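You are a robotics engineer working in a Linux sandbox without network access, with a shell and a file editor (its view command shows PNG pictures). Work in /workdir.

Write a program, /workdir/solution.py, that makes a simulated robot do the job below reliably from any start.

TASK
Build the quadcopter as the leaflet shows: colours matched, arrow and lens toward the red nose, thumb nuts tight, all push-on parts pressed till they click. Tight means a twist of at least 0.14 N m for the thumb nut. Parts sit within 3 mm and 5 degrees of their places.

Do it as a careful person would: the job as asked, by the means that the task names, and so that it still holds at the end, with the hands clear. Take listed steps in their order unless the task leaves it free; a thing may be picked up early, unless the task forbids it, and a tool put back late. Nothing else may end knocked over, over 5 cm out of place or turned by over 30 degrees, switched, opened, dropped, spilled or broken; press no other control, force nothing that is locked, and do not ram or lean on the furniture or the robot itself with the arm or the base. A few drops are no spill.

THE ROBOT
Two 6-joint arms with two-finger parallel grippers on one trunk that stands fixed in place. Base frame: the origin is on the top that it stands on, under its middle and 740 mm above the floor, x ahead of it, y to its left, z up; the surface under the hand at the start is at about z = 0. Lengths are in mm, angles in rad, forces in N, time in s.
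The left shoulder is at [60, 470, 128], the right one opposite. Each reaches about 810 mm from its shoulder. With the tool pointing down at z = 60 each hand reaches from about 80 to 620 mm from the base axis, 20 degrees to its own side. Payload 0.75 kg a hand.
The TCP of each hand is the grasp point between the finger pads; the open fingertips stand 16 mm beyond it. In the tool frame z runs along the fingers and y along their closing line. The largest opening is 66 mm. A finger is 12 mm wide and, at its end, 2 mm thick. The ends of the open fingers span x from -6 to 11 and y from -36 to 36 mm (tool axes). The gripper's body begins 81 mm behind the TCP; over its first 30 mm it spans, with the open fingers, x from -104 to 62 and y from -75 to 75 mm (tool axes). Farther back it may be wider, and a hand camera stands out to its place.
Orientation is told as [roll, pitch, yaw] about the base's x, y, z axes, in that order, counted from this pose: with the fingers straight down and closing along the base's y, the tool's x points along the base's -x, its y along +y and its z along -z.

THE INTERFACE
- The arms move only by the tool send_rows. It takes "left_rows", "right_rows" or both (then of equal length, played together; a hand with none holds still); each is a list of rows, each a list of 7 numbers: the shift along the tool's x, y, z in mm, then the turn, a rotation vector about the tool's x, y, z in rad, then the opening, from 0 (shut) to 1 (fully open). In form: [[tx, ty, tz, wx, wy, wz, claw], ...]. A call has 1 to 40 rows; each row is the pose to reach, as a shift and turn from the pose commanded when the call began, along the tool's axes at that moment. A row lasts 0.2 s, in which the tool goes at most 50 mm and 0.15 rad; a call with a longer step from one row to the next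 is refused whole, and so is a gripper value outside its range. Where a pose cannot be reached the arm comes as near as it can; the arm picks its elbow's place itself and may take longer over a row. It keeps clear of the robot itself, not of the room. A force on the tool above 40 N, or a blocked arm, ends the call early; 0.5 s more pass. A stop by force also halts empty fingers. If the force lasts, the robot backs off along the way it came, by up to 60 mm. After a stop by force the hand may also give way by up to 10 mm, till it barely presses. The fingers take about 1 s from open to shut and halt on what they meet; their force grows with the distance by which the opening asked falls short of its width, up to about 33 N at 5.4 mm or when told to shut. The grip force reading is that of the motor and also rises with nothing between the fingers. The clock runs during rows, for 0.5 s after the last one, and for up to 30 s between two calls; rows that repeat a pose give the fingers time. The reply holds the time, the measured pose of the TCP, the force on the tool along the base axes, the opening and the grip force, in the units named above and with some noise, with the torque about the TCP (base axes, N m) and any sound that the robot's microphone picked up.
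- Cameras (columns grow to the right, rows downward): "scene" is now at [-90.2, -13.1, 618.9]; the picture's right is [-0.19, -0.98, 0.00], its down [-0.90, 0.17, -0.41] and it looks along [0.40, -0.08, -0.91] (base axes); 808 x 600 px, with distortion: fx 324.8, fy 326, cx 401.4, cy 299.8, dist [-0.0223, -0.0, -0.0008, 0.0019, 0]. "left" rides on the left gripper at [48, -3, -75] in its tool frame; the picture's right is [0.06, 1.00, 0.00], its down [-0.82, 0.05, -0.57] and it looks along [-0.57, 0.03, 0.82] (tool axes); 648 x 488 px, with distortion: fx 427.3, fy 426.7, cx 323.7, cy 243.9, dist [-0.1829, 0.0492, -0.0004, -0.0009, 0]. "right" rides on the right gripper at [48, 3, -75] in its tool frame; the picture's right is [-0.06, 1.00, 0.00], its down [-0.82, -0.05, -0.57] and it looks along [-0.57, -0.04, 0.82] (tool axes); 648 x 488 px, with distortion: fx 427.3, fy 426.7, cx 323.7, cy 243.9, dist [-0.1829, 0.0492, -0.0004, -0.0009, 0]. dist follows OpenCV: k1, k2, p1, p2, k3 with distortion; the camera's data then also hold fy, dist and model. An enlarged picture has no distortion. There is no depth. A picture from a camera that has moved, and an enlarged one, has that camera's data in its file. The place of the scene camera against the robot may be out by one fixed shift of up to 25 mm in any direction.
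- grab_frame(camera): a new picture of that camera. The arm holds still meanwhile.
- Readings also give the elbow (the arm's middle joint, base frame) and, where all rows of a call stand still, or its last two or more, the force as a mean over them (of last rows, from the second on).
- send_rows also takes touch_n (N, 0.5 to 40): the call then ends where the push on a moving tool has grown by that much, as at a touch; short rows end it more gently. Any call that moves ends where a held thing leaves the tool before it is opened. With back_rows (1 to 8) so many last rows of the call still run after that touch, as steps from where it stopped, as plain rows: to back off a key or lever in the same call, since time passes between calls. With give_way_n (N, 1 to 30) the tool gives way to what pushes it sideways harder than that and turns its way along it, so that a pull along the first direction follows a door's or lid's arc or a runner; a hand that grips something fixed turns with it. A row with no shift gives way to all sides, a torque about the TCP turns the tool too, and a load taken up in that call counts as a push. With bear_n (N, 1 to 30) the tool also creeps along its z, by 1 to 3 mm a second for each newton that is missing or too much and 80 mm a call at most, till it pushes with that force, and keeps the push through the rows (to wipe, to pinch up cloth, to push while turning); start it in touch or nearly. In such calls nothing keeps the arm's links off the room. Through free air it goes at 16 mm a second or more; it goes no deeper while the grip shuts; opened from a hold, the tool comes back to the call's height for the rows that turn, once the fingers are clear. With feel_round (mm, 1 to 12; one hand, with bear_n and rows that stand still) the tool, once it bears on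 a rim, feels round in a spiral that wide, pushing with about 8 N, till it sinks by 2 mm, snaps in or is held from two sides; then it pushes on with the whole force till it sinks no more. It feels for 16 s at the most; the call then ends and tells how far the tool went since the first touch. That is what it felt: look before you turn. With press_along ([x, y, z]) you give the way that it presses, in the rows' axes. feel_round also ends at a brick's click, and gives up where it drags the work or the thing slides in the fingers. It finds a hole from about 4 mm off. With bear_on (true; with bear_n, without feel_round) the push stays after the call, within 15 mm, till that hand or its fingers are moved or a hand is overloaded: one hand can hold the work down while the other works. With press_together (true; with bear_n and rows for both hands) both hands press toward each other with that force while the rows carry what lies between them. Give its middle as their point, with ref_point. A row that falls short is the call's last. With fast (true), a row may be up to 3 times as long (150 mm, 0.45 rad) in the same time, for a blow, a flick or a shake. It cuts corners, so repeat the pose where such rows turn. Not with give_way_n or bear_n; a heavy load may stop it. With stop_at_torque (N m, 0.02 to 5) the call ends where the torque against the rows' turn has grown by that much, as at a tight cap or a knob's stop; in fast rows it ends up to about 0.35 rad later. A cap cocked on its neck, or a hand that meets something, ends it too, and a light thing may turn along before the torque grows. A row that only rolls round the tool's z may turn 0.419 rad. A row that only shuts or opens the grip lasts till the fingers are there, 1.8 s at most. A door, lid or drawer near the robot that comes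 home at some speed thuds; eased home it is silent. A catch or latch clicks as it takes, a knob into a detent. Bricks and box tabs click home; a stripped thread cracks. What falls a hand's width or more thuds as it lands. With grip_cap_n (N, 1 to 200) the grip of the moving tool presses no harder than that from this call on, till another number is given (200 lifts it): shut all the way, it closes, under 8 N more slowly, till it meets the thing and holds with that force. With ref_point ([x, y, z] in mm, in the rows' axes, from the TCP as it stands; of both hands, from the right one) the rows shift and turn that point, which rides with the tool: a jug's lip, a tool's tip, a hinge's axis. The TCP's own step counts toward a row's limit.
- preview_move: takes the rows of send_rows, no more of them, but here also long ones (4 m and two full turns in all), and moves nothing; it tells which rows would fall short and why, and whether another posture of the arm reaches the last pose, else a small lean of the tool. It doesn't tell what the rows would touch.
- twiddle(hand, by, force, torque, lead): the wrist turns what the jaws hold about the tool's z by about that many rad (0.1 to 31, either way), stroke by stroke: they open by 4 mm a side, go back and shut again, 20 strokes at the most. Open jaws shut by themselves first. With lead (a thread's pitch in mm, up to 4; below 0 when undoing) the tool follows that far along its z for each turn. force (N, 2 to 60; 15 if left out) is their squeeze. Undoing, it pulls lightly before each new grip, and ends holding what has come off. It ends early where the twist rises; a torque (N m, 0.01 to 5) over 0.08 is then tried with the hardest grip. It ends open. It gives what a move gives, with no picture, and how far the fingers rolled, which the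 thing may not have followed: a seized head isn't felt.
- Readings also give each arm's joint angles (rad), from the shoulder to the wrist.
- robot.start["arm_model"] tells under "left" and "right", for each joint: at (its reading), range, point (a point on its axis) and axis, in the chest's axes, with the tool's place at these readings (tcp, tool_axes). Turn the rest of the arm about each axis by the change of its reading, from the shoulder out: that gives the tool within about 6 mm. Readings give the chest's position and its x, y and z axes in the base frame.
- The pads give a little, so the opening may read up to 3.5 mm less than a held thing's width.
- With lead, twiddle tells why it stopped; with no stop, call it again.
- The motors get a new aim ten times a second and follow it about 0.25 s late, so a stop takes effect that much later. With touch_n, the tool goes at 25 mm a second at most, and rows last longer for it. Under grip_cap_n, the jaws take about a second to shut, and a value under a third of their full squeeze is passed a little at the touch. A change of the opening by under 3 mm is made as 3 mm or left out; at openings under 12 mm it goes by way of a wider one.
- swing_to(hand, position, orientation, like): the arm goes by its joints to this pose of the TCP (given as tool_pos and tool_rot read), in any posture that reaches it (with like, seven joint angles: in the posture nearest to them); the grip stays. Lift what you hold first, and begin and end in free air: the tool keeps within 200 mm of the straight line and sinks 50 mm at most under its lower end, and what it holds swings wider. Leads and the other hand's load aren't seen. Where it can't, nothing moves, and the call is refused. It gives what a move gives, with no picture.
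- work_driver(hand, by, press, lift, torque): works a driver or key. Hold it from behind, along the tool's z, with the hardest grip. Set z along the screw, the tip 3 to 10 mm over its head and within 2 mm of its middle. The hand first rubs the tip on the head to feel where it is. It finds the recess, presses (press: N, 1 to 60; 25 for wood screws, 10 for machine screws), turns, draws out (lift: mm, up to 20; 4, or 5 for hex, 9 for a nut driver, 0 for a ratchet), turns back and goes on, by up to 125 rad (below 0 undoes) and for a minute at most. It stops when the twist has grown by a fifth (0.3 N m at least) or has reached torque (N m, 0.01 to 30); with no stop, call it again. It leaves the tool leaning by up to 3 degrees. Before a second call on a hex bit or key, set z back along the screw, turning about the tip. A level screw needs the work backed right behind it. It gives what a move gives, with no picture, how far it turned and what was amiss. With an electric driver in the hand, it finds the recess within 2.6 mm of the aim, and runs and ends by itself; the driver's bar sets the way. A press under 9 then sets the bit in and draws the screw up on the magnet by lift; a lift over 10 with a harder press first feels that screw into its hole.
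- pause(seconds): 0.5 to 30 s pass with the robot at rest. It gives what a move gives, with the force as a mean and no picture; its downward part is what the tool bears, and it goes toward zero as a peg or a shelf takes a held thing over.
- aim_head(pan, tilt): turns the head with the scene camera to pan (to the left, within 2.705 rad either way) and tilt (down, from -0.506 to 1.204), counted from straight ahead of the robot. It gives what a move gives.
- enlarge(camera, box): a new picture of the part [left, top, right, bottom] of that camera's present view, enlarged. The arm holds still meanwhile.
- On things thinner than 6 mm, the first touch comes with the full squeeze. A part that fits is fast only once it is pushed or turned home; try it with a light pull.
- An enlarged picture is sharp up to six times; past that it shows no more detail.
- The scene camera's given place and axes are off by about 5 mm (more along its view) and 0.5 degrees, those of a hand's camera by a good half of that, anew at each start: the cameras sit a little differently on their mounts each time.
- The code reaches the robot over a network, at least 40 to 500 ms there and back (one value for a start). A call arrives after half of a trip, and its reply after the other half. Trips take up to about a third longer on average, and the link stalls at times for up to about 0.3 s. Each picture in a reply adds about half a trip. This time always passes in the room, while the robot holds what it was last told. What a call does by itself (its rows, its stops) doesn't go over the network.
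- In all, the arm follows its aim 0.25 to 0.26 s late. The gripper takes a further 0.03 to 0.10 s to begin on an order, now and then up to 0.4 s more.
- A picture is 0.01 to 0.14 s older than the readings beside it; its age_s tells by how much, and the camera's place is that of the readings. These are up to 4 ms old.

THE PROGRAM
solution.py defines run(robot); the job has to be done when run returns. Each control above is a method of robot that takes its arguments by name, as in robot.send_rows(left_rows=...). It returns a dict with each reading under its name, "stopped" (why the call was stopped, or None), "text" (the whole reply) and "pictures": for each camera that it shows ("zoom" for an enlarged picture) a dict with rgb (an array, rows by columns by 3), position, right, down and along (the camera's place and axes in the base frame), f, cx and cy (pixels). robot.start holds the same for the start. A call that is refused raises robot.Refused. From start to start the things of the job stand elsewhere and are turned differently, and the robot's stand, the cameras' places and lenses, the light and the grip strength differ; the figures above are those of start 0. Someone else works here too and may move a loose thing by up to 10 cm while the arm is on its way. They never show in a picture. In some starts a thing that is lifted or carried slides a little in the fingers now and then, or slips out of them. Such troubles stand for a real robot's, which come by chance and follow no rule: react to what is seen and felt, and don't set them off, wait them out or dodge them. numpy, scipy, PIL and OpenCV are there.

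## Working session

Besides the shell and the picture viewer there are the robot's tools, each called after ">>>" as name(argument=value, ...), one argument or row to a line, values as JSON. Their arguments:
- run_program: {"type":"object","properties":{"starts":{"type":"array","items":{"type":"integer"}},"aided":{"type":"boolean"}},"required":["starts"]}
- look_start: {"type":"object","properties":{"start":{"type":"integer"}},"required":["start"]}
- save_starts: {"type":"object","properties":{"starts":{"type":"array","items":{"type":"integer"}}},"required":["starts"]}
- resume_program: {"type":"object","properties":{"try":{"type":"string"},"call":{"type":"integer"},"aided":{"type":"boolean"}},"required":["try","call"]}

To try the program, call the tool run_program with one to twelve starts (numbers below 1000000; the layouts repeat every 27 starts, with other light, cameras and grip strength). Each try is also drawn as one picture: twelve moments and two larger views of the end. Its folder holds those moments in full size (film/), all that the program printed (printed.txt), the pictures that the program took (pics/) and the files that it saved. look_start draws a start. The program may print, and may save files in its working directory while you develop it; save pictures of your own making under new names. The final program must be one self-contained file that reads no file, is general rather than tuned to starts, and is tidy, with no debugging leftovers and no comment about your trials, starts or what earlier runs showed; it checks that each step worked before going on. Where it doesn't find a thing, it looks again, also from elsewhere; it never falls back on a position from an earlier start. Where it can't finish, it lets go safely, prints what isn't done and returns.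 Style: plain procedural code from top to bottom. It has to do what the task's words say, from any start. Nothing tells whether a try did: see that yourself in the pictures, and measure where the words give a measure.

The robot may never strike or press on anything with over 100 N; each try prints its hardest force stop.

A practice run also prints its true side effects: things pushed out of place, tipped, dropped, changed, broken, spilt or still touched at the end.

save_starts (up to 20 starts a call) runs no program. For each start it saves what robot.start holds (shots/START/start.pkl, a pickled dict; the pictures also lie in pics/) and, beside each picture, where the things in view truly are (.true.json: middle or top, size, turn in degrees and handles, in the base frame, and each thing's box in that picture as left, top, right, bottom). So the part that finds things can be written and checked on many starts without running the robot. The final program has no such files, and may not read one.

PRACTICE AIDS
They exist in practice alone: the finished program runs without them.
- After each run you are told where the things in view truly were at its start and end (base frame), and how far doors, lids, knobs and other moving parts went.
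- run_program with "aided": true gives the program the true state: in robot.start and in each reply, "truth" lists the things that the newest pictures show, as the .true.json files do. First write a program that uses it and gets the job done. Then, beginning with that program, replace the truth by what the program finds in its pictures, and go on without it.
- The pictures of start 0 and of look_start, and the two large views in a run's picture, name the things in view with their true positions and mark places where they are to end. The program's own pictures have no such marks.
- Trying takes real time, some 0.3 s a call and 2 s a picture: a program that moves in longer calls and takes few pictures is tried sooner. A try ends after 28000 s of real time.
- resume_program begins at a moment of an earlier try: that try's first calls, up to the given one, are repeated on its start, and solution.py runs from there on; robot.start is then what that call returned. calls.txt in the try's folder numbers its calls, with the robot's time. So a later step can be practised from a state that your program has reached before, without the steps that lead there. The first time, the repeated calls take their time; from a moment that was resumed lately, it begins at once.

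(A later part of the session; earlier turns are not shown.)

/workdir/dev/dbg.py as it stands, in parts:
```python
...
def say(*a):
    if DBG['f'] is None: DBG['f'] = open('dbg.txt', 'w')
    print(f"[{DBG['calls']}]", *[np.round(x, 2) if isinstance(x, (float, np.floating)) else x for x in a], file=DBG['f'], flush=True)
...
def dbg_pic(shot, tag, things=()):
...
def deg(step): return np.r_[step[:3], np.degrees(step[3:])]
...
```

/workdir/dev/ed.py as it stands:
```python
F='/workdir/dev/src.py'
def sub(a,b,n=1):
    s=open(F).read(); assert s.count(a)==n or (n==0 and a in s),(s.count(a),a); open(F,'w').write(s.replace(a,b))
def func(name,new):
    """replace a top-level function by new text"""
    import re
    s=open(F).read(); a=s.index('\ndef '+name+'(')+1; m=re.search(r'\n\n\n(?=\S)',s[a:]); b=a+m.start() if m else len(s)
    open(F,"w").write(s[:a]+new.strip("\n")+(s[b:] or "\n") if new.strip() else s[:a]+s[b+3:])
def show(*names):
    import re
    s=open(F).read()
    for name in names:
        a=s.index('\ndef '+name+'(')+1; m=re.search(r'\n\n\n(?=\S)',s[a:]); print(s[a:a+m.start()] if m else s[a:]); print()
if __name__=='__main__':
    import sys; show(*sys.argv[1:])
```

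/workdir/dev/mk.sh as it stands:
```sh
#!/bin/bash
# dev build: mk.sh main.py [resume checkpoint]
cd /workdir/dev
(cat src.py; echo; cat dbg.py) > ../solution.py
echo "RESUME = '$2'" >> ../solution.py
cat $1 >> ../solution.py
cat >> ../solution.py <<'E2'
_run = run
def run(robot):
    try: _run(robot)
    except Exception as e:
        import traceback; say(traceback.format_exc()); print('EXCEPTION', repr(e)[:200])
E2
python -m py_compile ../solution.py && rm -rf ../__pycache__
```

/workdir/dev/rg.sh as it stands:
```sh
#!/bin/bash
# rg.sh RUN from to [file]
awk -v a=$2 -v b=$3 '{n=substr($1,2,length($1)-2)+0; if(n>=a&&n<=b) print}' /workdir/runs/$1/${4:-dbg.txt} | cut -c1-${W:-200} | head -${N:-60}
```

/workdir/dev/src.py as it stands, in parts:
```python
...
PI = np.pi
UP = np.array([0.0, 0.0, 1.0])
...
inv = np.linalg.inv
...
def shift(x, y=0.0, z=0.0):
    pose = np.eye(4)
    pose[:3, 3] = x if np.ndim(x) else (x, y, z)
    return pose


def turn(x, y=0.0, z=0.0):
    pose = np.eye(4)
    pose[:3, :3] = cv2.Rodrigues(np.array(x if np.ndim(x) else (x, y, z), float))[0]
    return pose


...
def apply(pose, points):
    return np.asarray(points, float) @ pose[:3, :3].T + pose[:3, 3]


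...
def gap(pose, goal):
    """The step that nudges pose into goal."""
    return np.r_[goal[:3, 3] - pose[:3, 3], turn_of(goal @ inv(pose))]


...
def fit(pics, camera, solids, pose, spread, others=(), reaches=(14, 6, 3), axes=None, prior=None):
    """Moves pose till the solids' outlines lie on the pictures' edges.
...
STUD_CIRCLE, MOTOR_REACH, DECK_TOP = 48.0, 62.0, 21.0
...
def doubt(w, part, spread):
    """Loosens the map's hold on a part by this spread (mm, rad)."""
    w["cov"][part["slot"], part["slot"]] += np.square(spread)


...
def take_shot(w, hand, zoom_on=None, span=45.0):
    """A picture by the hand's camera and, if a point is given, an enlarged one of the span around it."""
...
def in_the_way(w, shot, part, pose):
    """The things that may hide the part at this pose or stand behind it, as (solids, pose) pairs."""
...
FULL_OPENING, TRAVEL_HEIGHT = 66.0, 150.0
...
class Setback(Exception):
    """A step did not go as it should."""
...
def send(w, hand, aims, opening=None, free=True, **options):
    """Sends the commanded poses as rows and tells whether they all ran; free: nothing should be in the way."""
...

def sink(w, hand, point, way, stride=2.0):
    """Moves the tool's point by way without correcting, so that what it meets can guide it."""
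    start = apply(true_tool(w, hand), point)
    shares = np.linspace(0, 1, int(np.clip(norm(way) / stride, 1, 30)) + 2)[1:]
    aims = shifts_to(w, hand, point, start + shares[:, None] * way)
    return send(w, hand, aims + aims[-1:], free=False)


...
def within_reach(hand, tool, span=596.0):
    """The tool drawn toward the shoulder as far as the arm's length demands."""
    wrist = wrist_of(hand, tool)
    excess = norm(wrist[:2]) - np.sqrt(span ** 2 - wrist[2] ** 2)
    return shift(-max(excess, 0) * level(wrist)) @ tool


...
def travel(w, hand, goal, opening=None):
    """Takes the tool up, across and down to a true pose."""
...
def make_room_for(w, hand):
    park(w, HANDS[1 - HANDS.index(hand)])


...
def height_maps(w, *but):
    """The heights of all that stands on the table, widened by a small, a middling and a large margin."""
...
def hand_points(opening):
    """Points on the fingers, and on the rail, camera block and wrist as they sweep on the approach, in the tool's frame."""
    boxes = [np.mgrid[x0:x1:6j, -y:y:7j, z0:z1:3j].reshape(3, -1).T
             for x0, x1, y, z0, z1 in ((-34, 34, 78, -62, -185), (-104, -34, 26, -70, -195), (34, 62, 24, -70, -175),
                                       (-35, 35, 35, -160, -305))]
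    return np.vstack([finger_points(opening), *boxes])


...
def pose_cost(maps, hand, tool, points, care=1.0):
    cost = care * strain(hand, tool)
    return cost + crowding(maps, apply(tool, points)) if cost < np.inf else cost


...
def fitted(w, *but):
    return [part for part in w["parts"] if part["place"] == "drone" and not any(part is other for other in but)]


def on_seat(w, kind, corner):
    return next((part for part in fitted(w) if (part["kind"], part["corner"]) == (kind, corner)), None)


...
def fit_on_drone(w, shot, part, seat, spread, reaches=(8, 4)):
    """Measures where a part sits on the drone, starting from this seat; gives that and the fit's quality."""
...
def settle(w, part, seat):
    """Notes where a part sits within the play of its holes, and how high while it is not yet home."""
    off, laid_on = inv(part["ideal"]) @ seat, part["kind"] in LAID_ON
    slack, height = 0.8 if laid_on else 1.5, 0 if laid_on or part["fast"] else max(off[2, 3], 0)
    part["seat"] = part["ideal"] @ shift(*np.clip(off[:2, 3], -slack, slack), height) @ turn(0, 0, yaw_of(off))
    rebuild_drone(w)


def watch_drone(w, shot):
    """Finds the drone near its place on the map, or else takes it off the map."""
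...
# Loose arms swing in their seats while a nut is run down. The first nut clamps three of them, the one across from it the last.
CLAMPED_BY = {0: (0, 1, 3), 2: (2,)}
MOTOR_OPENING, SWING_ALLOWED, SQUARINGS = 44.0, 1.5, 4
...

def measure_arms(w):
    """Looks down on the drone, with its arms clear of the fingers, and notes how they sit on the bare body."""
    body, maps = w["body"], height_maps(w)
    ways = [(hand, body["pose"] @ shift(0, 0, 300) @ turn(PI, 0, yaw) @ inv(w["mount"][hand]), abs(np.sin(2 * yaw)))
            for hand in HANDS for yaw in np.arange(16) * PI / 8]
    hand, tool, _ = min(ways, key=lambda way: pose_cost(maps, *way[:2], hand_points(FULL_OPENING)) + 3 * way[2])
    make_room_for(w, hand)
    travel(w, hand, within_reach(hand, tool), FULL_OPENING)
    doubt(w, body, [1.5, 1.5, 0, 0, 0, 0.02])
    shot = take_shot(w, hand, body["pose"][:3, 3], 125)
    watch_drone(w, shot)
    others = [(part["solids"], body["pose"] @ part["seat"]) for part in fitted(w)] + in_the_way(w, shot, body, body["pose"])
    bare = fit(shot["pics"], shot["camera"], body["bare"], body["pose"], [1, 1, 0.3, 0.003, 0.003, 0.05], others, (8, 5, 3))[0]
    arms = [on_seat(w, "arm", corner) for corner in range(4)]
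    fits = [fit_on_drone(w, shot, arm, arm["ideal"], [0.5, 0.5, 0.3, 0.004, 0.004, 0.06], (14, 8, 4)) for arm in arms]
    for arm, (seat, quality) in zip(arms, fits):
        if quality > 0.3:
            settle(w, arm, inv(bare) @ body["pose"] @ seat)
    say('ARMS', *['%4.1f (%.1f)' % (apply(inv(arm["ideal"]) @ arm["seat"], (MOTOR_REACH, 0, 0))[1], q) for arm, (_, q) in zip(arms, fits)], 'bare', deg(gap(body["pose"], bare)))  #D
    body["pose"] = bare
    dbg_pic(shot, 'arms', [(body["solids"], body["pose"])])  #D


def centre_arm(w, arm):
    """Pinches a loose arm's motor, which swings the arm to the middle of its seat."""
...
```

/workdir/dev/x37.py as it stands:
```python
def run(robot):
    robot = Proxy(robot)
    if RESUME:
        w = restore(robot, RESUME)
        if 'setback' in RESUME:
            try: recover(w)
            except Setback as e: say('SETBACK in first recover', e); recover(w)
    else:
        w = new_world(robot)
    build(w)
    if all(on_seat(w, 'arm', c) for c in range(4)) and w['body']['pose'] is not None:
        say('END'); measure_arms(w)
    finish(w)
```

>>> run_program(
  starts=[133,134,135,136,137,138],
)

```text
start 133: the program ran to its end; ended at 2749 s after 1719 calls; force stops 1, the hardest at 47 N; side effects: none; picture: runs/080_start133/film.png
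truly, at the start (base frame, mm): drone body middle [233.0, 41.0, 15.0], turned 125.0 degrees; motor arm middle [253.0, 200.0, 19.0], turned 122.0 degrees; motor arm middle [236.0, 382.0, 19.0], turned 111.0 degrees; motor arm middle [369.0, 254.0, 19.0], turned 89.0 degrees; motor arm middle [380.0, 405.0, 19.0], turned 96.0 degrees; top deck middle [473.0, 276.0, 7.0], turned 6.0 degrees; flight controller middle [437.0, 16.0, 7.0], turned 171.0 degrees; canopy middle [614.0, -301.0, 12.0], turned -8.0 degrees; battery pack middle [56.0, -206.0, 13.0], turned -143.0 degrees; drone camera middle [271.0, -127.0, 11.0], turned -142.0 degrees; antenna middle [491.0, 97.0, 8.0], turned -50.0 degrees; propeller middle [367.0, -3.0, 9.0], turned -102.0 degrees; propeller middle [396.0, -289.0, 9.0], turned 88.0 degrees; propeller middle [370.0, -397.0, 9.0], turned -5.0 degrees; propeller middle [490.0, -439.0, 9.0], turned 113.0 degrees; thumb nut middle [360.0, 144.0, 7.0], turned 78.0 degrees
truly, at the end (base frame, mm): drone body middle [242.0, 22.0, 15.0], turned 95.0 degrees; motor arm middle [287.0, -31.0, 22.0], turned -40.0 degrees; motor arm middle [173.0, -41.0, 22.0], turned -129.0 degrees; motor arm middle [163.0, 72.0, 22.0], turned 140.0 degrees; motor arm middle [277.0, 83.0, 22.0], turned 50.0 degrees; top deck middle [208.0, 19.0, 24.0], turned 95.0 degrees; canopy middle [225.0, 20.0, 33.0], turned 4.0 degrees; battery pack middle [175.0, 16.0, 34.0], turned 95.0 degrees; drone camera middle [275.0, 24.0, 32.0], turned 94.0 degrees; antenna middle [140.0, 14.0, 44.0], turned 139.0 degrees; propeller middle [141.0, 91.0, 45.0], turned -41.0 degrees; propeller middle [296.0, 105.0, 45.0], turned -131.0 degrees; propeller middle [309.0, -49.0, 45.0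], turned -39.0 degrees; propeller middle [155.0, -63.0, 45.0], turned -129.0 degrees; thumb nut middle [256.0, 58.0, 27.0], turned 108.0 degrees; thumb nut middle [194.0, -16.0, 27.0], turned 107.0 degrees
deck: the deck slipped out of the fingers
The quadcopter is built.

start 134: the program ran to its end; ended at 2430 s after 1443 calls; force stops 0; side effects: none; picture: runs/080_start134/film.png
truly, at the start (base frame, mm): drone body middle [287.0, 91.0, 15.0], turned 113.0 degrees; motor arm middle [155.0, 215.0, 19.0], turned 65.0 degrees; motor arm middle [246.0, 401.0, 19.0], turned 98.0 degrees; motor arm middle [327.0, 268.0, 19.0], turned 78.0 degrees; motor arm middle [400.0, 297.0, 19.0], turned 89.0 degrees; top deck middle [518.0, 430.0, 7.0], turned -144.0 degrees; flight controller middle [370.0, -108.0, 7.0], turned -120.0 degrees; canopy middle [433.0, -129.0, 12.0], turned -162.0 degrees; battery pack middle [124.0, -217.0, 13.0], turned 170.0 degrees; drone camera middle [276.0, -225.0, 11.0], turned -64.0 degrees; antenna middle [421.0, 180.0, 8.0], turned -149.0 degrees; propeller middle [236.0, -138.0, 9.0], turned 54.0 degrees; propeller middle [439.0, -333.0, 9.0], turned 87.0 degrees; propeller middle [471.0, 30.0, 9.0], turned 174.0 degrees; propeller middle [189.0, -396.0, 9.0], turned 82.0 degrees; thumb nut middle [307.0, -437.0, 7.0], turned 149.0 degrees
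truly, at the end (base frame, mm): drone body middle [214.0, 39.0, 15.0], turned -171.0 degrees; motor arm middle [264.0, 88.0, 22.0], turned 54.0 degrees; motor arm middle [282.0, -26.0, 22.0], turned -38.0 degrees; motor arm middle [171.0, -44.0, 22.0], turned -123.0 degrees; motor arm middle [151.0, 69.0, 22.0], turned 145.0 degrees; top deck middle [219.0, 5.0, 24.0], turned -171.0 degrees; canopy middle [216.0, 22.0, 33.0], turned 99.0 degrees; battery pack middle [224.0, -27.0, 34.0], turned -171.0 degrees; drone camera middle [208.0, 72.0, 32.0], turned -169.0 degrees; antenna middle [230.0, -61.0, 44.0], turned 100.0 degrees; propeller middle [155.0, -68.0, 45.0], turned -33.0 degrees; propeller middle [128.0, 86.0, 45.0], turned 146.0 degrees; propeller middle [281.0, 111.0, 45.0], turned -95.0 degrees; propeller middle [305.0, -43.0, 45.0], turned 172.0 degrees; thumb nut middle [178.0, 51.0, 27.0], turned 58.0 degrees; thumb nut middle [256.0, -6.0, 27.0], turned -172.0 degrees
nut: the drone is not where it was
nut: the body is not where it was
nut: the body is not where it was
The quadcopter is built.

start 135: the program ran to its end; ended at 2359 s after 1592 calls; force stops 0; side effects: none; picture: runs/080_start135/film.png
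truly, at the start (base frame, mm): drone body middle [252.0, -108.0, 15.0], turned -107.0 degrees; motor arm middle [131.0, 43.0, 19.0], turned 54.0 degrees; motor arm middle [169.0, 251.0, 19.0], turned 90.0 degrees; motor arm middle [221.0, 121.0, 19.0], turned 78.0 degrees; motor arm middle [259.0, 291.0, 19.0], turned 104.0 degrees; top deck middle [370.0, 213.0, 7.0], turned -177.0 degrees; flight controller middle [220.0, -245.0, 7.0], turned -118.0 degrees; canopy middle [383.0, -108.0, 12.0], turned -154.0 degrees; battery pack middle [219.0, -314.0, 13.0], turned -58.0 degrees; drone camera middle [157.0, -335.0, 11.0], turned 19.0 degrees; antenna middle [221.0, 6.0, 8.0], turned -30.0 degrees; propeller middle [274.0, -598.0, 9.0], turned 107.0 degrees; propeller middle [237.0, -451.0, 9.0], turned 145.0 degrees; propeller middle [331.0, -520.0, 9.0], turned -78.0 degrees; propeller middle [383.0, -410.0, 9.0], turned -158.0 degrees; thumb nut middle [315.0, -226.0, 7.0], turned 107.0 degrees
truly, at the end (base frame, mm): drone body middle [213.0, 11.0, 15.0], turned -168.0 degrees; motor arm middle [260.0, 63.0, 22.0], turned 59.0 degrees; motor arm middle [285.0, -49.0, 22.0], turned -32.0 degrees; motor arm middle [173.0, -73.0, 22.0], turned -123.0 degrees; motor arm middle [149.0, 39.0, 22.0], turned 146.0 degrees; top deck middle [220.0, -23.0, 24.0], turned -168.0 degrees; flight controller middle [216.0, -6.0, 28.0], turned -168.0 degrees; canopy middle [216.0, -6.0, 33.0], turned 12.0 degrees; battery pack middle [227.0, -55.0, 34.0], turned 12.0 degrees; drone camera middle [205.0, 43.0, 32.0], turned -167.0 degrees; antenna middle [235.0, -89.0, 44.0], turned -78.0 degrees; propeller middle [157.0, -97.0, 45.0], turned -33.0 degrees; propeller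 middle [125.0, 55.0, 45.0], turned 147.0 degrees; propeller middle [275.0, 88.0, 45.0], turned -90.0 degrees; propeller middle [309.0, -64.0, 45.0], turned 149.0 degrees; thumb nut middle [257.0, -32.0, 27.0], turned 109.0 degrees
nut: the drone is not where it was
nut: the drone is not where it was
nut: the drone is not where it was
nut: the drone is not where it was
nut: the drone is not where it was
nut: the drone is not where it was
nut: the drone is not where it was
nut: the drone is not where it was
propeller: the purple propeller is not where it was
EXCEPTION Setback('the drone is not where it was')

start 136: the program ran to its end; ended at 2602 s after 1671 calls; force stops 0; side effects: none; picture: runs/080_start136/film.png
truly, at the start (base frame, mm): drone body middle [352.0, -26.0, 15.0], turned -50.0 degrees; motor arm middle [79.0, 130.0, 19.0], turned 115.0 degrees; motor arm middle [104.0, 274.0, 19.0], turned 86.0 degrees; motor arm middle [234.0, 259.0, 19.0], turned 62.0 degrees; motor arm middle [345.0, 328.0, 19.0], turned 56.0 degrees; top deck middle [284.0, 494.0, 7.0], turned -38.0 degrees; flight controller middle [196.0, -76.0, 7.0], turned -46.0 degrees; canopy middle [305.0, 102.0, 12.0], turned 135.0 degrees; battery pack middle [220.0, -264.0, 13.0], turned -51.0 degrees; drone camera middle [220.0, -188.0, 11.0], turned -21.0 degrees; antenna middle [304.0, 178.0, 8.0], turned -121.0 degrees; propeller middle [360.0, -151.0, 9.0], turned 156.0 degrees; propeller middle [383.0, -439.0, 9.0], turned 142.0 degrees; propeller middle [498.0, -220.0, 9.0], turned -175.0 degrees; propeller middle [494.0, -328.0, 9.0], turned -160.0 degrees; thumb nut middle [77.0, -48.0, 7.0], turned 154.0 degrees
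truly, at the end (base frame, mm): drone body middle [237.0, 15.0, 15.0], turned 100.0 degrees; motor arm middle [288.0, -34.0, 22.0], turned -34.0 degrees; motor arm middle [175.0, -55.0, 22.0], turned -124.0 degrees; motor arm middle [154.0, 57.0, 22.0], turned 145.0 degrees; motor arm middle [266.0, 78.0, 22.0], turned 55.0 degrees; top deck middle [203.0, 9.0, 24.0], turned 100.0 degrees; canopy middle [220.0, 12.0, 33.0], turned 101.0 degrees; battery pack middle [171.0, 3.0, 34.0], turned -80.0 degrees; drone camera middle [270.0, 21.0, 32.0], turned 100.0 degrees; antenna middle [137.0, -3.0, 44.0], turned -172.0 degrees; propeller middle [130.0, 74.0, 45.0], turned 175.0 degrees; propeller middle [158.0, -79.0, 45.0], turned -4.0 degrees; propeller middle [312.0, -50.0, 45.0], turned -154.0 degrees; propeller middle [283.0, 101.0, 45.0], turned 54.0 degrees; thumb nut middle [260.0, -16.0, 27.0], turned 82.0 degrees; thumb nut middle [247.0, 51.0, 27.0], turned 100.0 degrees
propeller: the purple propeller is not where it was
The quadcopter is built.

start 137: the program ran to its end; ended at 2592 s after 1557 calls; force stops 0; side effects: none; picture: runs/080_start137/film.png
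truly, at the start (base frame, mm): drone body middle [241.0, 65.0, 15.0], turned 85.0 degrees; motor arm middle [187.0, 228.0, 19.0], turned 56.0 degrees; motor arm middle [260.0, 350.0, 19.0], turned 94.0 degrees; motor arm middle [386.0, 152.0, 19.0], turned 118.0 degrees; motor arm middle [373.0, 395.0, 19.0], turned 106.0 degrees; top deck middle [526.0, 269.0, 7.0], turned -78.0 degrees; flight controller middle [440.0, -226.0, 7.0], turned 171.0 degrees; canopy middle [495.0, -159.0, 12.0], turned 60.0 degrees; battery pack middle [282.0, -355.0, 13.0], turned 117.0 degrees; drone camera middle [217.0, -310.0, 11.0], turned -178.0 degrees; antenna middle [276.0, 226.0, 8.0], turned 139.0 degrees; propeller middle [417.0, -98.0, 9.0], turned -102.0 degrees; propeller middle [484.0, -390.0, 9.0], turned 3.0 degrees; propeller middle [471.0, 7.0, 9.0], turned 140.0 degrees; propeller middle [300.0, -161.0, 9.0], turned -70.0 degrees; thumb nut middle [320.0, -36.0, 7.0], turned 15.0 degrees
truly, at the end (base frame, mm): drone body middle [249.0, 10.0, 15.0], turned 107.0 degrees; motor arm middle [161.0, 42.0, 22.0], turned 153.0 degrees; motor arm middle [195.0, -66.0, 22.0], turned -118.0 degrees; motor arm middle [304.0, -33.0, 22.0], turned -28.0 degrees; motor arm middle [270.0, 76.0, 22.0], turned 63.0 degrees; top deck middle [216.0, -1.0, 24.0], turned 107.0 degrees; canopy middle [232.0, 4.0, 33.0], turned 107.0 degrees; battery pack middle [185.0, -10.0, 34.0], turned 107.0 degrees; drone camera middle [281.0, 19.0, 32.0], turned 108.0 degrees; antenna middle [151.0, -21.0, 44.0], turned -166.0 degrees; propeller middle [135.0, 55.0, 45.0], turned -57.0 degrees; propeller middle [283.0, 102.0, 45.0], turned -87.0 degrees; propeller middle [330.0, -46.0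, 45.0], turned 153.0 degrees; propeller middle [181.0, -92.0, 45.0], turned 153.0 degrees; thumb nut middle [255.0, 48.0, 27.0], turned 73.0 degrees; thumb nut middle [210.0, -37.0, 27.0], turned 68.0 degrees
The quadcopter is built.

start 138: the program ran to its end; ended at 2697 s after 1539 calls; force stops 0; side effects: none; picture: runs/080_start138/film.png
truly, at the start (base frame, mm): drone body middle [225.0, 38.0, 15.0], turned 42.0 degrees; motor arm middle [202.0, 180.0, 19.0], turned 113.0 degrees; motor arm middle [229.0, 308.0, 19.0], turned 89.0 degrees; motor arm middle [290.0, 207.0, 19.0], turned 72.0 degrees; motor arm middle [324.0, 371.0, 19.0], turned 93.0 degrees; top deck middle [438.0, 190.0, 7.0], turned -147.0 degrees; flight controller middle [489.0, -46.0, 7.0], turned 134.0 degrees; canopy middle [352.0, -90.0, 12.0], turned -158.0 degrees; battery pack middle [398.0, -353.0, 13.0], turned 134.0 degrees; drone camera middle [103.0, -320.0, 11.0], turned 43.0 degrees; antenna middle [498.0, 314.0, 8.0], turned -171.0 degrees; propeller middle [393.0, -264.0, 9.0], turned 124.0 degrees; propeller middle [270.0, -360.0, 9.0], turned -36.0 degrees; propeller middle [398.0, -468.0, 9.0], turned -75.0 degrees; propeller middle [171.0, -149.0, 9.0], turned -36.0 degrees; thumb nut middle [284.0, -133.0, 7.0], turned 174.0 degrees
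truly, at the end (base frame, mm): drone body middle [212.0, 45.0, 15.0], turned -174.0 degrees; motor arm middle [264.0, 91.0, 22.0], turned 53.0 degrees; motor arm middle [277.0, -23.0, 22.0], turned -37.0 degrees; motor arm middle [163.0, -35.0, 22.0], turned -127.0 degrees; motor arm middle [152.0, 79.0, 22.0], turned 139.0 degrees; top deck middle [216.0, 9.0, 24.0], turned -174.0 degrees; canopy middle [214.0, 27.0, 33.0], turned -84.0 degrees; battery pack middle [219.0, -23.0, 34.0], turned -174.0 degrees; drone camera middle [209.0, 77.0, 32.0], turned -173.0 degrees; antenna middle [222.0, -58.0, 44.0], turned 96.0 degrees; propeller middle [282.0, 114.0, 45.0], turned 83.0 degrees; propeller middle [300.0, -40.0, 45.0], turned 143.0 degrees; propeller middle [146.0, -59.0, 45.0], turned 113.0 degrees; propeller middle [130.0, 98.0, 45.0], turned 109.0 degrees; thumb nut middle [250.0, -3.0, 27.0], turned 171.0 degrees; thumb nut middle [244.0, 65.0, 27.0], turned 6.0 degrees
nut: the drone is not where it was
nut: the drone is not where it was
nut: the drone is not where it was
nut: the drone is not where it was
nut: the drone is not where it was
nut: the drone is not where it was
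nut: the drone is not where it was
nut: the drone is not where it was
The quadcopter is built.
```

```bash
cd /workdir/runs; for r in 080_start13*; do echo == $r; grep "ARMS\|pinched\|SETBACK\|END\|CHECKPOINT nut\|STOP" $r/dbg.txt | cut -c1-120 | head -24; done
```

```text
== 080_start133
[97]    STOP left [116.5, 245.0, 15.9] [-0.004, 0.185, -0.095] [-1.6, 3.7, 4.3] [1.182, -0.061, 0.0, 2.45, 0.223, 0.85, 
[333]    STOP left [475.5, 255.7, 64.5] [-0.024, 0.019, -1.566] [-4.4, 3.0, -1.6] [0.48, 0.482, 0.0, 1.438, -0.007, 1.25
[333] SETBACK deck None the deck slipped out of the fingers
[522] ARMS  0.8 (0.7) -0.2 (0.8)  1.7 (0.7)  0.6 (0.8) bare [-0.03  0.04  0.02 -0.    0.01 -0.06]
[522] CHECKPOINT nut0 cpu 50 real 552
[731] ARMS  0.5 (0.7) -0.1 (0.8)  1.5 (0.7)  0.6 (0.8) bare [-0.07  0.11 -0.02 -0.    0.01  0.01]
[780] pinched 2 24.5 [-0.29  0.28 -0.46  0.94 -0.    0.29]
[816] ARMS  0.6 (0.8)  0.0 (0.8)  0.6 (0.6)  0.6 (0.8) bare [ 0.02  0.07 -0.02  0.    0.02 -0.04]
[816] CHECKPOINT nut2 cpu 74 real 892
[1055] CHECKPOINT nut1 cpu 89 real 1205
[1183] CHECKPOINT nut3 cpu 99 real 1404
[1715] END
[1718] ARMS  0.1 (0.6)  0.8 (0.7)  1.0 (0.6)  0.5 (0.7) bare [-0.05  0.3   0.04 -0.   -0.   -0.14]
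== 080_start134
[482] SETBACK nut 0 the drone is not where it was
[491] ARMS -0.1 (0.0) -0.2 (0.0)  0.1 (0.0)  0.1 (0.0) bare [ 0.  0.  0. -0. -0. -0.]
[491] CHECKPOINT nut0 cpu 53 real 560
[495] SETBACK nut 2 the body is not where it was
[646] ARMS -0.1 (0.0) -0.2 (0.0)  0.1 (0.0)  0.1 (0.0) bare [ 0.  0.  0. -0. -0.  0.]
[646] CHECKPOINT nut2 cpu 68 real 810
[650] SETBACK nut 1 the body is not where it was
[804] CHECKPOINT nut1 cpu 81 real 1036
[937] CHECKPOINT nut3 cpu 94 real 1240
[1438] END
[1442] ARMS  0.4 (0.6)  3.0 (0.6) -1.9 (0.6) -0.1 (0.7) bare [0.06 0.33 0.09 0.01 0.01 0.05]
== 080_start135
[550] SETBACK nut 0 the drone is not where it was
[559] SETBACK nut 0 the drone is not where it was
[568] SETBACK nut 0 the drone is not where it was
[577] SETBACK nut 0 the drone is not where it was
[577] CHECKPOINT nut0 cpu 63 real 568
[729] SETBACK nut 2 the drone is not where it was
[738] SETBACK nut 2 the drone is not where it was
[747] SETBACK nut 2 the drone is not where it was
[756] SETBACK nut 2 the drone is not where it was
[756] CHECKPOINT nut2 cpu 84 real 813
[896] CHECKPOINT nut1 cpu 97 real 1003
[1033] CHECKPOINT nut3 cpu 111 real 1187
[1349] SETBACK propeller 0 the purple propeller is not where it was
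[1588] END
    say('END'); measure_arms(w)
== 080_start136
[530] ARMS -0.9 (0.7) -1.1 (0.8) -0.0 (0.7)  0.8 (0.8) bare [-0.48 -0.5   0.1   0.01 -0.03  0.16]
[530] CHECKPOINT nut0 cpu 54 real 552
[743] ARMS -0.9 (0.7) -0.8 (0.8) -2.8 (0.6)  0.9 (0.8) bare [-0.04 -0.31  0.11  0.02 -0.03  0.09]
[781] pinched 2 24.5 [ 0.28 -0.51 -0.12  0.24 -0.16 -0.12]
[811] ARMS -0.8 (0.7) -0.5 (0.8) -1.6 (0.6)  1.0 (0.8) bare [ 0.06 -0.28  0.11  0.01 -0.03  0.08]
[847] pinched 2 24.5 [-0.01 -0.64  0.16  0.1   0.11 -0.07]
[880] ARMS -0.9 (0.7) -0.5 (0.8)  0.2 (0.6)  1.0 (0.8) bare [-0.14 -0.19  0.08  0.01 -0.02  0.02]
[880] CHECKPOINT nut2 cpu 87 real 965
[1066] CHECKPOINT nut1 cpu 101 real 1202
[1212] CHECKPOINT nut3 cpu 115 real 1412
[1478] SETBACK propeller 0 the purple propeller is not where it was
[1667] END
[1670] ARMS -0.8 (0.5) -0.3 (0.7)  0.5 (0.5)  1.4 (0.8) bare [-0.16 -0.14  0.05  0.   -0.01  0.12]
== 080_start137
[498] ARMS  0.4 (0.7)  0.8 (0.8)  0.8 (0.7)  1.7 (0.8) bare [-0.3   0.01  0.1   0.   -0.03 -0.32]
[540] pinched 1 24.4 [ 0.03 -0.06 -0.16 -0.43 -0.23  0.34]
[564] pinched 3 24.4 [-0.55 -0.3  -1.14  0.2  -0.43  0.07]
[595] ARMS  0.5 (0.7)  0.9 (0.8) -2.6 (0.7) -0.1 (0.8) bare [ 0.11  0.52  0.09 -0.   -0.01 -0.17]
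[595] CHECKPOINT nut0 cpu 58 real 643
[777] ARMS  0.6 (0.8)  1.0 (0.8) -0.0 (0.7)  0.0 (0.8) bare [-0.05  0.32  0.05 -0.02  0.01 -0.15]
[777] CHECKPOINT nut2 cpu 74 real 886
[960] CHECKPOINT nut1 cpu 87 real 1122
[1082] CHECKPOINT nut3 cpu 98 real 1320
[1552] END
[1556] ARMS  0.6 (0.7)  0.8 (0.7)  0.0 (0.6)  0.3 (0.8) bare [-0.18  0.02  0.04  0.01 -0.01 -0.03]
== 080_start138
[547] SETBACK nut 0 the drone is not where it was
[556] SETBACK nut 0 the drone is not where it was
[565] SETBACK nut 0 the drone is not where it was
[574] SETBACK nut 0 the drone is not where it was
[574] CHECKPOINT nut0 cpu 58 real 613
[726] SETBACK nut 2 the drone is not where it was
[735] SETBACK nut 2 the drone is not where it was
[744] SETBACK nut 2 the drone is not where it was
[753] SETBACK nut 2 the drone is not where it was
[753] CHECKPOINT nut2 cpu 78 real 853
[901] CHECKPOINT nut1 cpu 90 real 1058
[1035] CHECKPOINT nut3 cpu 101 real 1270
[1533] END
[1538] ARMS -1.7 (0.7)  2.4 (0.8)  2.8 (0.5)  2.0 (0.7) bare [-0.37  0.34  0.06 -0.   -0.01 -0.77]
```

```bash
cd /workdir/dev; python ed.py turn; N=30 W=210 ./rg.sh 080_start133 85 100; N=30 W=170 ./rg.sh 080_start133 88 102 moves.txt; echo; N=30 W=210 ./rg.sh 080_start133 325 340
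```

```text
def turn(x, y=0.0, z=0.0):
    pose = np.eye(4)
    pose[:3, :3] = cv2.Rodrigues(np.array(x if np.ndim(x) else (x, y, z), float))[0]
    return pose

[88] closed 13.7 33.1 [ 0.64 -0.25  2.54  0.25  0.09 -0.02]
[91] grip orange propeller q 0.65 2 change [ 0.02 -0.09  0.27  0.01 -0.01  0.01] open 13.7
[93] grip orange propeller q 0.64 2 change [ 0.04 -0.   -0.09  0.   -0.01 -0.01] open 13.7
[97] send_rows TEXT stopped in row 5 (left hand): the force on the tool passed its limit at 47 N (the readings are from after the stop); the commanded pose is now the measured one ['stopped in row 5 (left hand)
[97]    STOP left [116.5, 245.0, 15.9] [-0.004, 0.185, -0.095] [-1.6, 3.7, 4.3] [1.182, -0.061, 0.0, 2.45, 0.223, 0.85, 0.93] rows 5
[88] set_jaws pick l tip [365.35  -3.81   0.51] dq [  0.   1.   9.  -5. -10.   3.] F [6.3, -8.7, 5.7] T [0.23, 0.06, -0.05] open 13.7
[89] follow move_to l tip [363.44  -0.32  40.51] dq [ -0.  -6.  28.   3. -14.   4.] F [-1.4, 0.9, -6.1] T [-0.28, -0.1, 0.04] open 13.7
[92] follow travel l tip [110.89 236.22  37.68] dq [ -5.   4. -13.   1.   3.  -3.] F [0.1, -1.1, 5.2] T [0.25, 0.04, -0.11] open 13.7
[94] follow move_to l tip [110.99 238.33  13.82] dq [ -2.  -1.  -6.   4.   1. -12.] F [0.9, -1.5, 5.5] T [0.22, 0.04, -0.1] open 13.7
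[95] step_to steer l tip [110.87 240.12   9.2 ] dq [ 3.  1. -1. -0.  3. -1.] F [1.2, -1.7, 4.6] T [0.27, 0.06, -0.07] open 13.7
[95]    miss [-0.55 -0.44  0.04]
[96] step_to steer l tip [109.8  241.01   3.97] dq [ 1.  1.  3. -2. -1.  1.] F [1.1, -1.3, 5.4] T [0.25, 0.03, -0.1] open 13.7
[96]    miss [ 0.31 -0.9   0.68]
[97] sink set_down l tip [109.31 241.15   2.39] dq [  3. -19.  -3.  -4.  20.   3.] F [-1.6, 3.7, 4.3] T [-0.2, -0.18, -0.03] open 13.7
[98] set_jaws let_go l tip [109.43 240.93   2.39] dq [-1. -0.  0.  2. -2. -5.] F [-0.3, 0.8, 1.9] T [0.13, 0.17, 0.02] open 22.0
[99] sink let_go l tip [113.33 243.25  24.42] dq [-1.  3.  8.  3. -7.  1.] F [-1.1, -1.2, -7.1] T [-0.24, -0.08, 0.11] open 21.6
[100] follow move_to l tip [120.75 243.68  53.52] dq [10.  4.  8. -1. -6. 13.] F [-0.5, 0.5, -7.5] T [-0.27, -0.08, 0.13] open 21.6
[101] follow move_to l tip [ 93.26 241.29  72.84] dq [-2.  3.  3.  6. -2. -8.] F [0.4, 0.6, -6.1] T [-0.28, -0.01, 0.03] open 65.9

[326]   observe deck 0.72 [-0.35  0.29 -0.08  0.04 -0.01  0.07]
[332] closed 34.6 33.2 [-0.73 -0.55 -0.87 -0.08 -0.58 -0.04]
[333] send_rows TEXT stopped in row 3 (left hand): the held thing left the tool; the commanded pose is now the measured one ['stopped in row 3 (left hand): the held thing left the tool; the commanded pose is no
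[333]    STOP left [475.5, 255.7, 64.5] [-0.024, 0.019, -1.566] [-4.4, 3.0, -1.6] [0.48, 0.482, 0.0, 1.438, -0.007, 1.253, -1.084] rows 3
[333] SETBACK deck None the deck slipped out of the fingers
[333] CHECKPOINT setback cpu 33 real 297
```

```bash
cd /workdir/dev; python ed.py set_down push_home lower; grep -l "passed its limit" ../runs/0[5-9]*/dbg.txt | head -20; grep -h "passed its limit" ../runs/0[5-9]*/dbg.txt | cut -c1-130 | head -20
```

```text
def set_down(w, hand, part, goal):
    """Lays the held part on the table and looks how it has come to lie."""
    part["last"] = apply(goal, part["middle"])
    travel(w, hand, within_reach(hand, shift(0, 0, 35) @ goal @ inv(part["grip"])))
    fit_grip(w, take_shot(w, hand), part, 0)
    tool = goal @ inv(part["grip"])
    move_to(w, hand, shift(0, 0, 12) @ tool)
    point = apply(part["grip"], part["middle"])
    steer(w, hand, point, shift(0, 0, 4) @ tool, 3, 8)
    sink(w, hand, point, -7 * UP)
    part.update(place="table", failed=[])
    put_on_map(w, part, true_tool(w, hand) @ part["grip"], (5, 5, 0.15, 0.003, 0.003, 0.1))
    let_go(w, hand, 55)
    move_to(w, hand, overlook(w, hand, part, tool), FULL_OPENING)
    shot = look_at(w, hand, part)
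    dbg_pic(shot, 'down', [(part["solids"], part["pose"])])  #D
    confirm(w, shot, part)

def push_home(w, hand, forces, give, snaps):
    """Presses harder and harder till a snap is heard or the hand has sunk by give mm; tells if it snapped and stayed."""
    start = apply(true_tool(w, hand), TIP)[2]
    for force in forces:
        ran = press(w, hand, TIP, force)
        say('   pressed', force, apply(true_tool(w, hand), TIP)[2] - start, w["reply"][hand + "_wrist_force"], apply(true_tool(w, hand), TIP)[:2])  #D
        if not ran or w["snaps"] > snaps or apply(true_tool(w, hand), TIP)[2] < start - give:
            break
    press(w, hand, TIP, 0)
    return w["snaps"] > snaps

def lower(w, hand, part, place):
    """Lowers the part toward the place till it is held up; gives its height over the place, or infinity if it strays."""
    point, (mouth, enough), centre, circled = part["grip"][:3, 3], ENTRY[part["kind"]], place, False
    height = wanted = height_over(w, hand, part, place)
    while wanted > -3:
        wanted -= 1.7 if wanted < 6 or wanted > mouth - 4 else 3.5
        step_to(w, hand, point, centre + wanted * UP, free=wanted > mouth + 0.5)
        height = height_over(w, hand, part, place)
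        say('   lower', wanted, apply(true_tool(w, hand), point) - place)  #D
        if height - wanted > 2.6:
            press(w, hand, point, 4)
            before, height = height, height_over(w, hand, part, place)
            say('   nudge', apply(true_tool(w, hand), point) - place)  #D
            if before - height < 0.8:
                if circled or height < enough:
                    break
                circle(w, hand, point)
                say('   CIRCLE', apply(true_tool(w, hand), point) - place)  #D
                if height_over(w, hand, part, place) < height - 1:
                    centre = np.r_[apply(true_tool(w, hand), point)[:2], place[2]]
                circled = True
            wanted = height_over(w, hand, part, place)
        if part["kind"] == "nut" and height < BESIDE_THE_STUD:
            return np.inf
    if part["kind"] == "nut" and circled and tipped_in_fingers(w, hand, part):
        return np.inf
    return height if norm((apply(true_tool(w, hand), point) - place)[:2]) < STRAYED else np.inf

../runs/050_start3/dbg.txt
../runs/059_start20/dbg.txt
../runs/064_start107/dbg.txt
../runs/080_start133/dbg.txt
[365] send_rows TEXT stopped in row 2 (right hand): the force on the tool passed its limit at 40 N (the readings are from after th
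[412] send_rows TEXT stopped in row 2 (right hand): the force on the tool passed its limit at 40 N (the readings are from after th
[427] send_rows TEXT stopped in row 2 (right hand): the force on the tool passed its limit at 45 N (the readings are from after th
[340] send_rows TEXT stopped in row 2 (left hand): the force on the tool passed its limit at 42 N (the readings are from after the
[347] send_rows TEXT stopped in row 2 (left hand): the force on the tool passed its limit at 51 N (the readings are from after the
[581] send_rows TEXT stopped in row 2 (right hand): the force on the tool passed its limit at 43 N (the readings are from after th
[97] send_rows TEXT stopped in row 5 (left hand): the force on the tool passed its limit at 47 N (the readings are from after the 
```

```bash
cd /workdir/dev; python - <<'E'
from ed import *
sub('def sink(w, hand, point, way, stride=2.0):', 'def sink(w, hand, point, way, stride=2.0, **options):')
sub('return send(w, hand, aims + aims[-1:], free=False)\n', 'return send(w, hand, aims + aims[-1:], free=False, **options)\n')
sub('sink(w, hand, point, -7 * UP)', 'sink(w, hand, point, -7 * UP, 1, touch_n=14)')
func('measure_arms', '''def measure_arms(w):
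    """Looks down on the drone and notes how its arms sit on the bare body; gives the corners where that was seen."""
    body, maps = w["body"], height_maps(w)
    camera = body["pose"] @ shift(0, 0, 300)
    ways = [(hand, camera @ turn(0, 0, yaw) @ turn(PI, 0, 0) @ inv(w["mount"][hand]), abs(np.sin(2 * yaw)))
            for hand in HANDS for yaw in np.arange(16) * PI / 8]
    hand, tool, _ = min(ways, key=lambda way: pose_cost(maps, *way[:2], hand_points(FULL_OPENING)) + 3 * way[2])
    make_room_for(w, hand)
    travel(w, hand, within_reach(hand, tool), FULL_OPENING)
    doubt(w, body, [1.5, 1.5, 0, 0, 0, 0.02])
    shot = take_shot(w, hand, body["pose"][:3, 3], 125)
    watch_drone(w, shot)
    others = [(part["solids"], body["pose"] @ part["seat"]) for part in fitted(w)] + in_the_way(w, shot, body, body["pose"])
    bare = fit(shot["pics"], shot["camera"], body["bare"], body["pose"], [1, 1, 0.3, 0.003, 0.003, 0.05], others, (8, 5, 3))[0]
    arms = [on_seat(w, "arm", corner) for corner in range(4)]
    fits = [fit_on_drone(w, shot, arm, arm["ideal"], [0.5, 0.5, 0.3, 0.004, 0.004, 0.06], (14, 8, 4)) for arm in arms]
    seen = {corner for corner in range(4) if fits[corner][1] > 0.3}
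    for corner in seen:
        settle(w, arms[corner], inv(bare) @ body["pose"] @ fits[corner][0])
    say('ARMS', *['%4.1f (%.1f)' % (apply(inv(arm["ideal"]) @ arm["seat"], (MOTOR_REACH, 0, 0))[1], q) for arm, (_, q) in zip(arms, fits)], 'bare', deg(gap(body["pose"], bare)))  #D
    body["pose"] = bare
    dbg_pic(shot, 'arms', [(body["solids"], body["pose"])])  #D
    return seen
''')
sub('''    measure_arms(w)
    arms = [on_seat(w, "arm", corner) for corner in CLAMPED_BY[nut["corner"]]]
''', '''    if not CLAMPED_BY[nut["corner"]] <= measure_arms(w):
        raise Setback("the arms are not seen well")
    arms = [on_seat(w, "arm", corner) for corner in CLAMPED_BY[nut["corner"]]]
''')
sub('CLAMPED_BY = {0: (0, 1, 3), 2: (2,)}', 'CLAMPED_BY = {0: {0, 1, 3}, 2: {2}}')
E
./mk.sh x37.py
```

```text
(no output)
```

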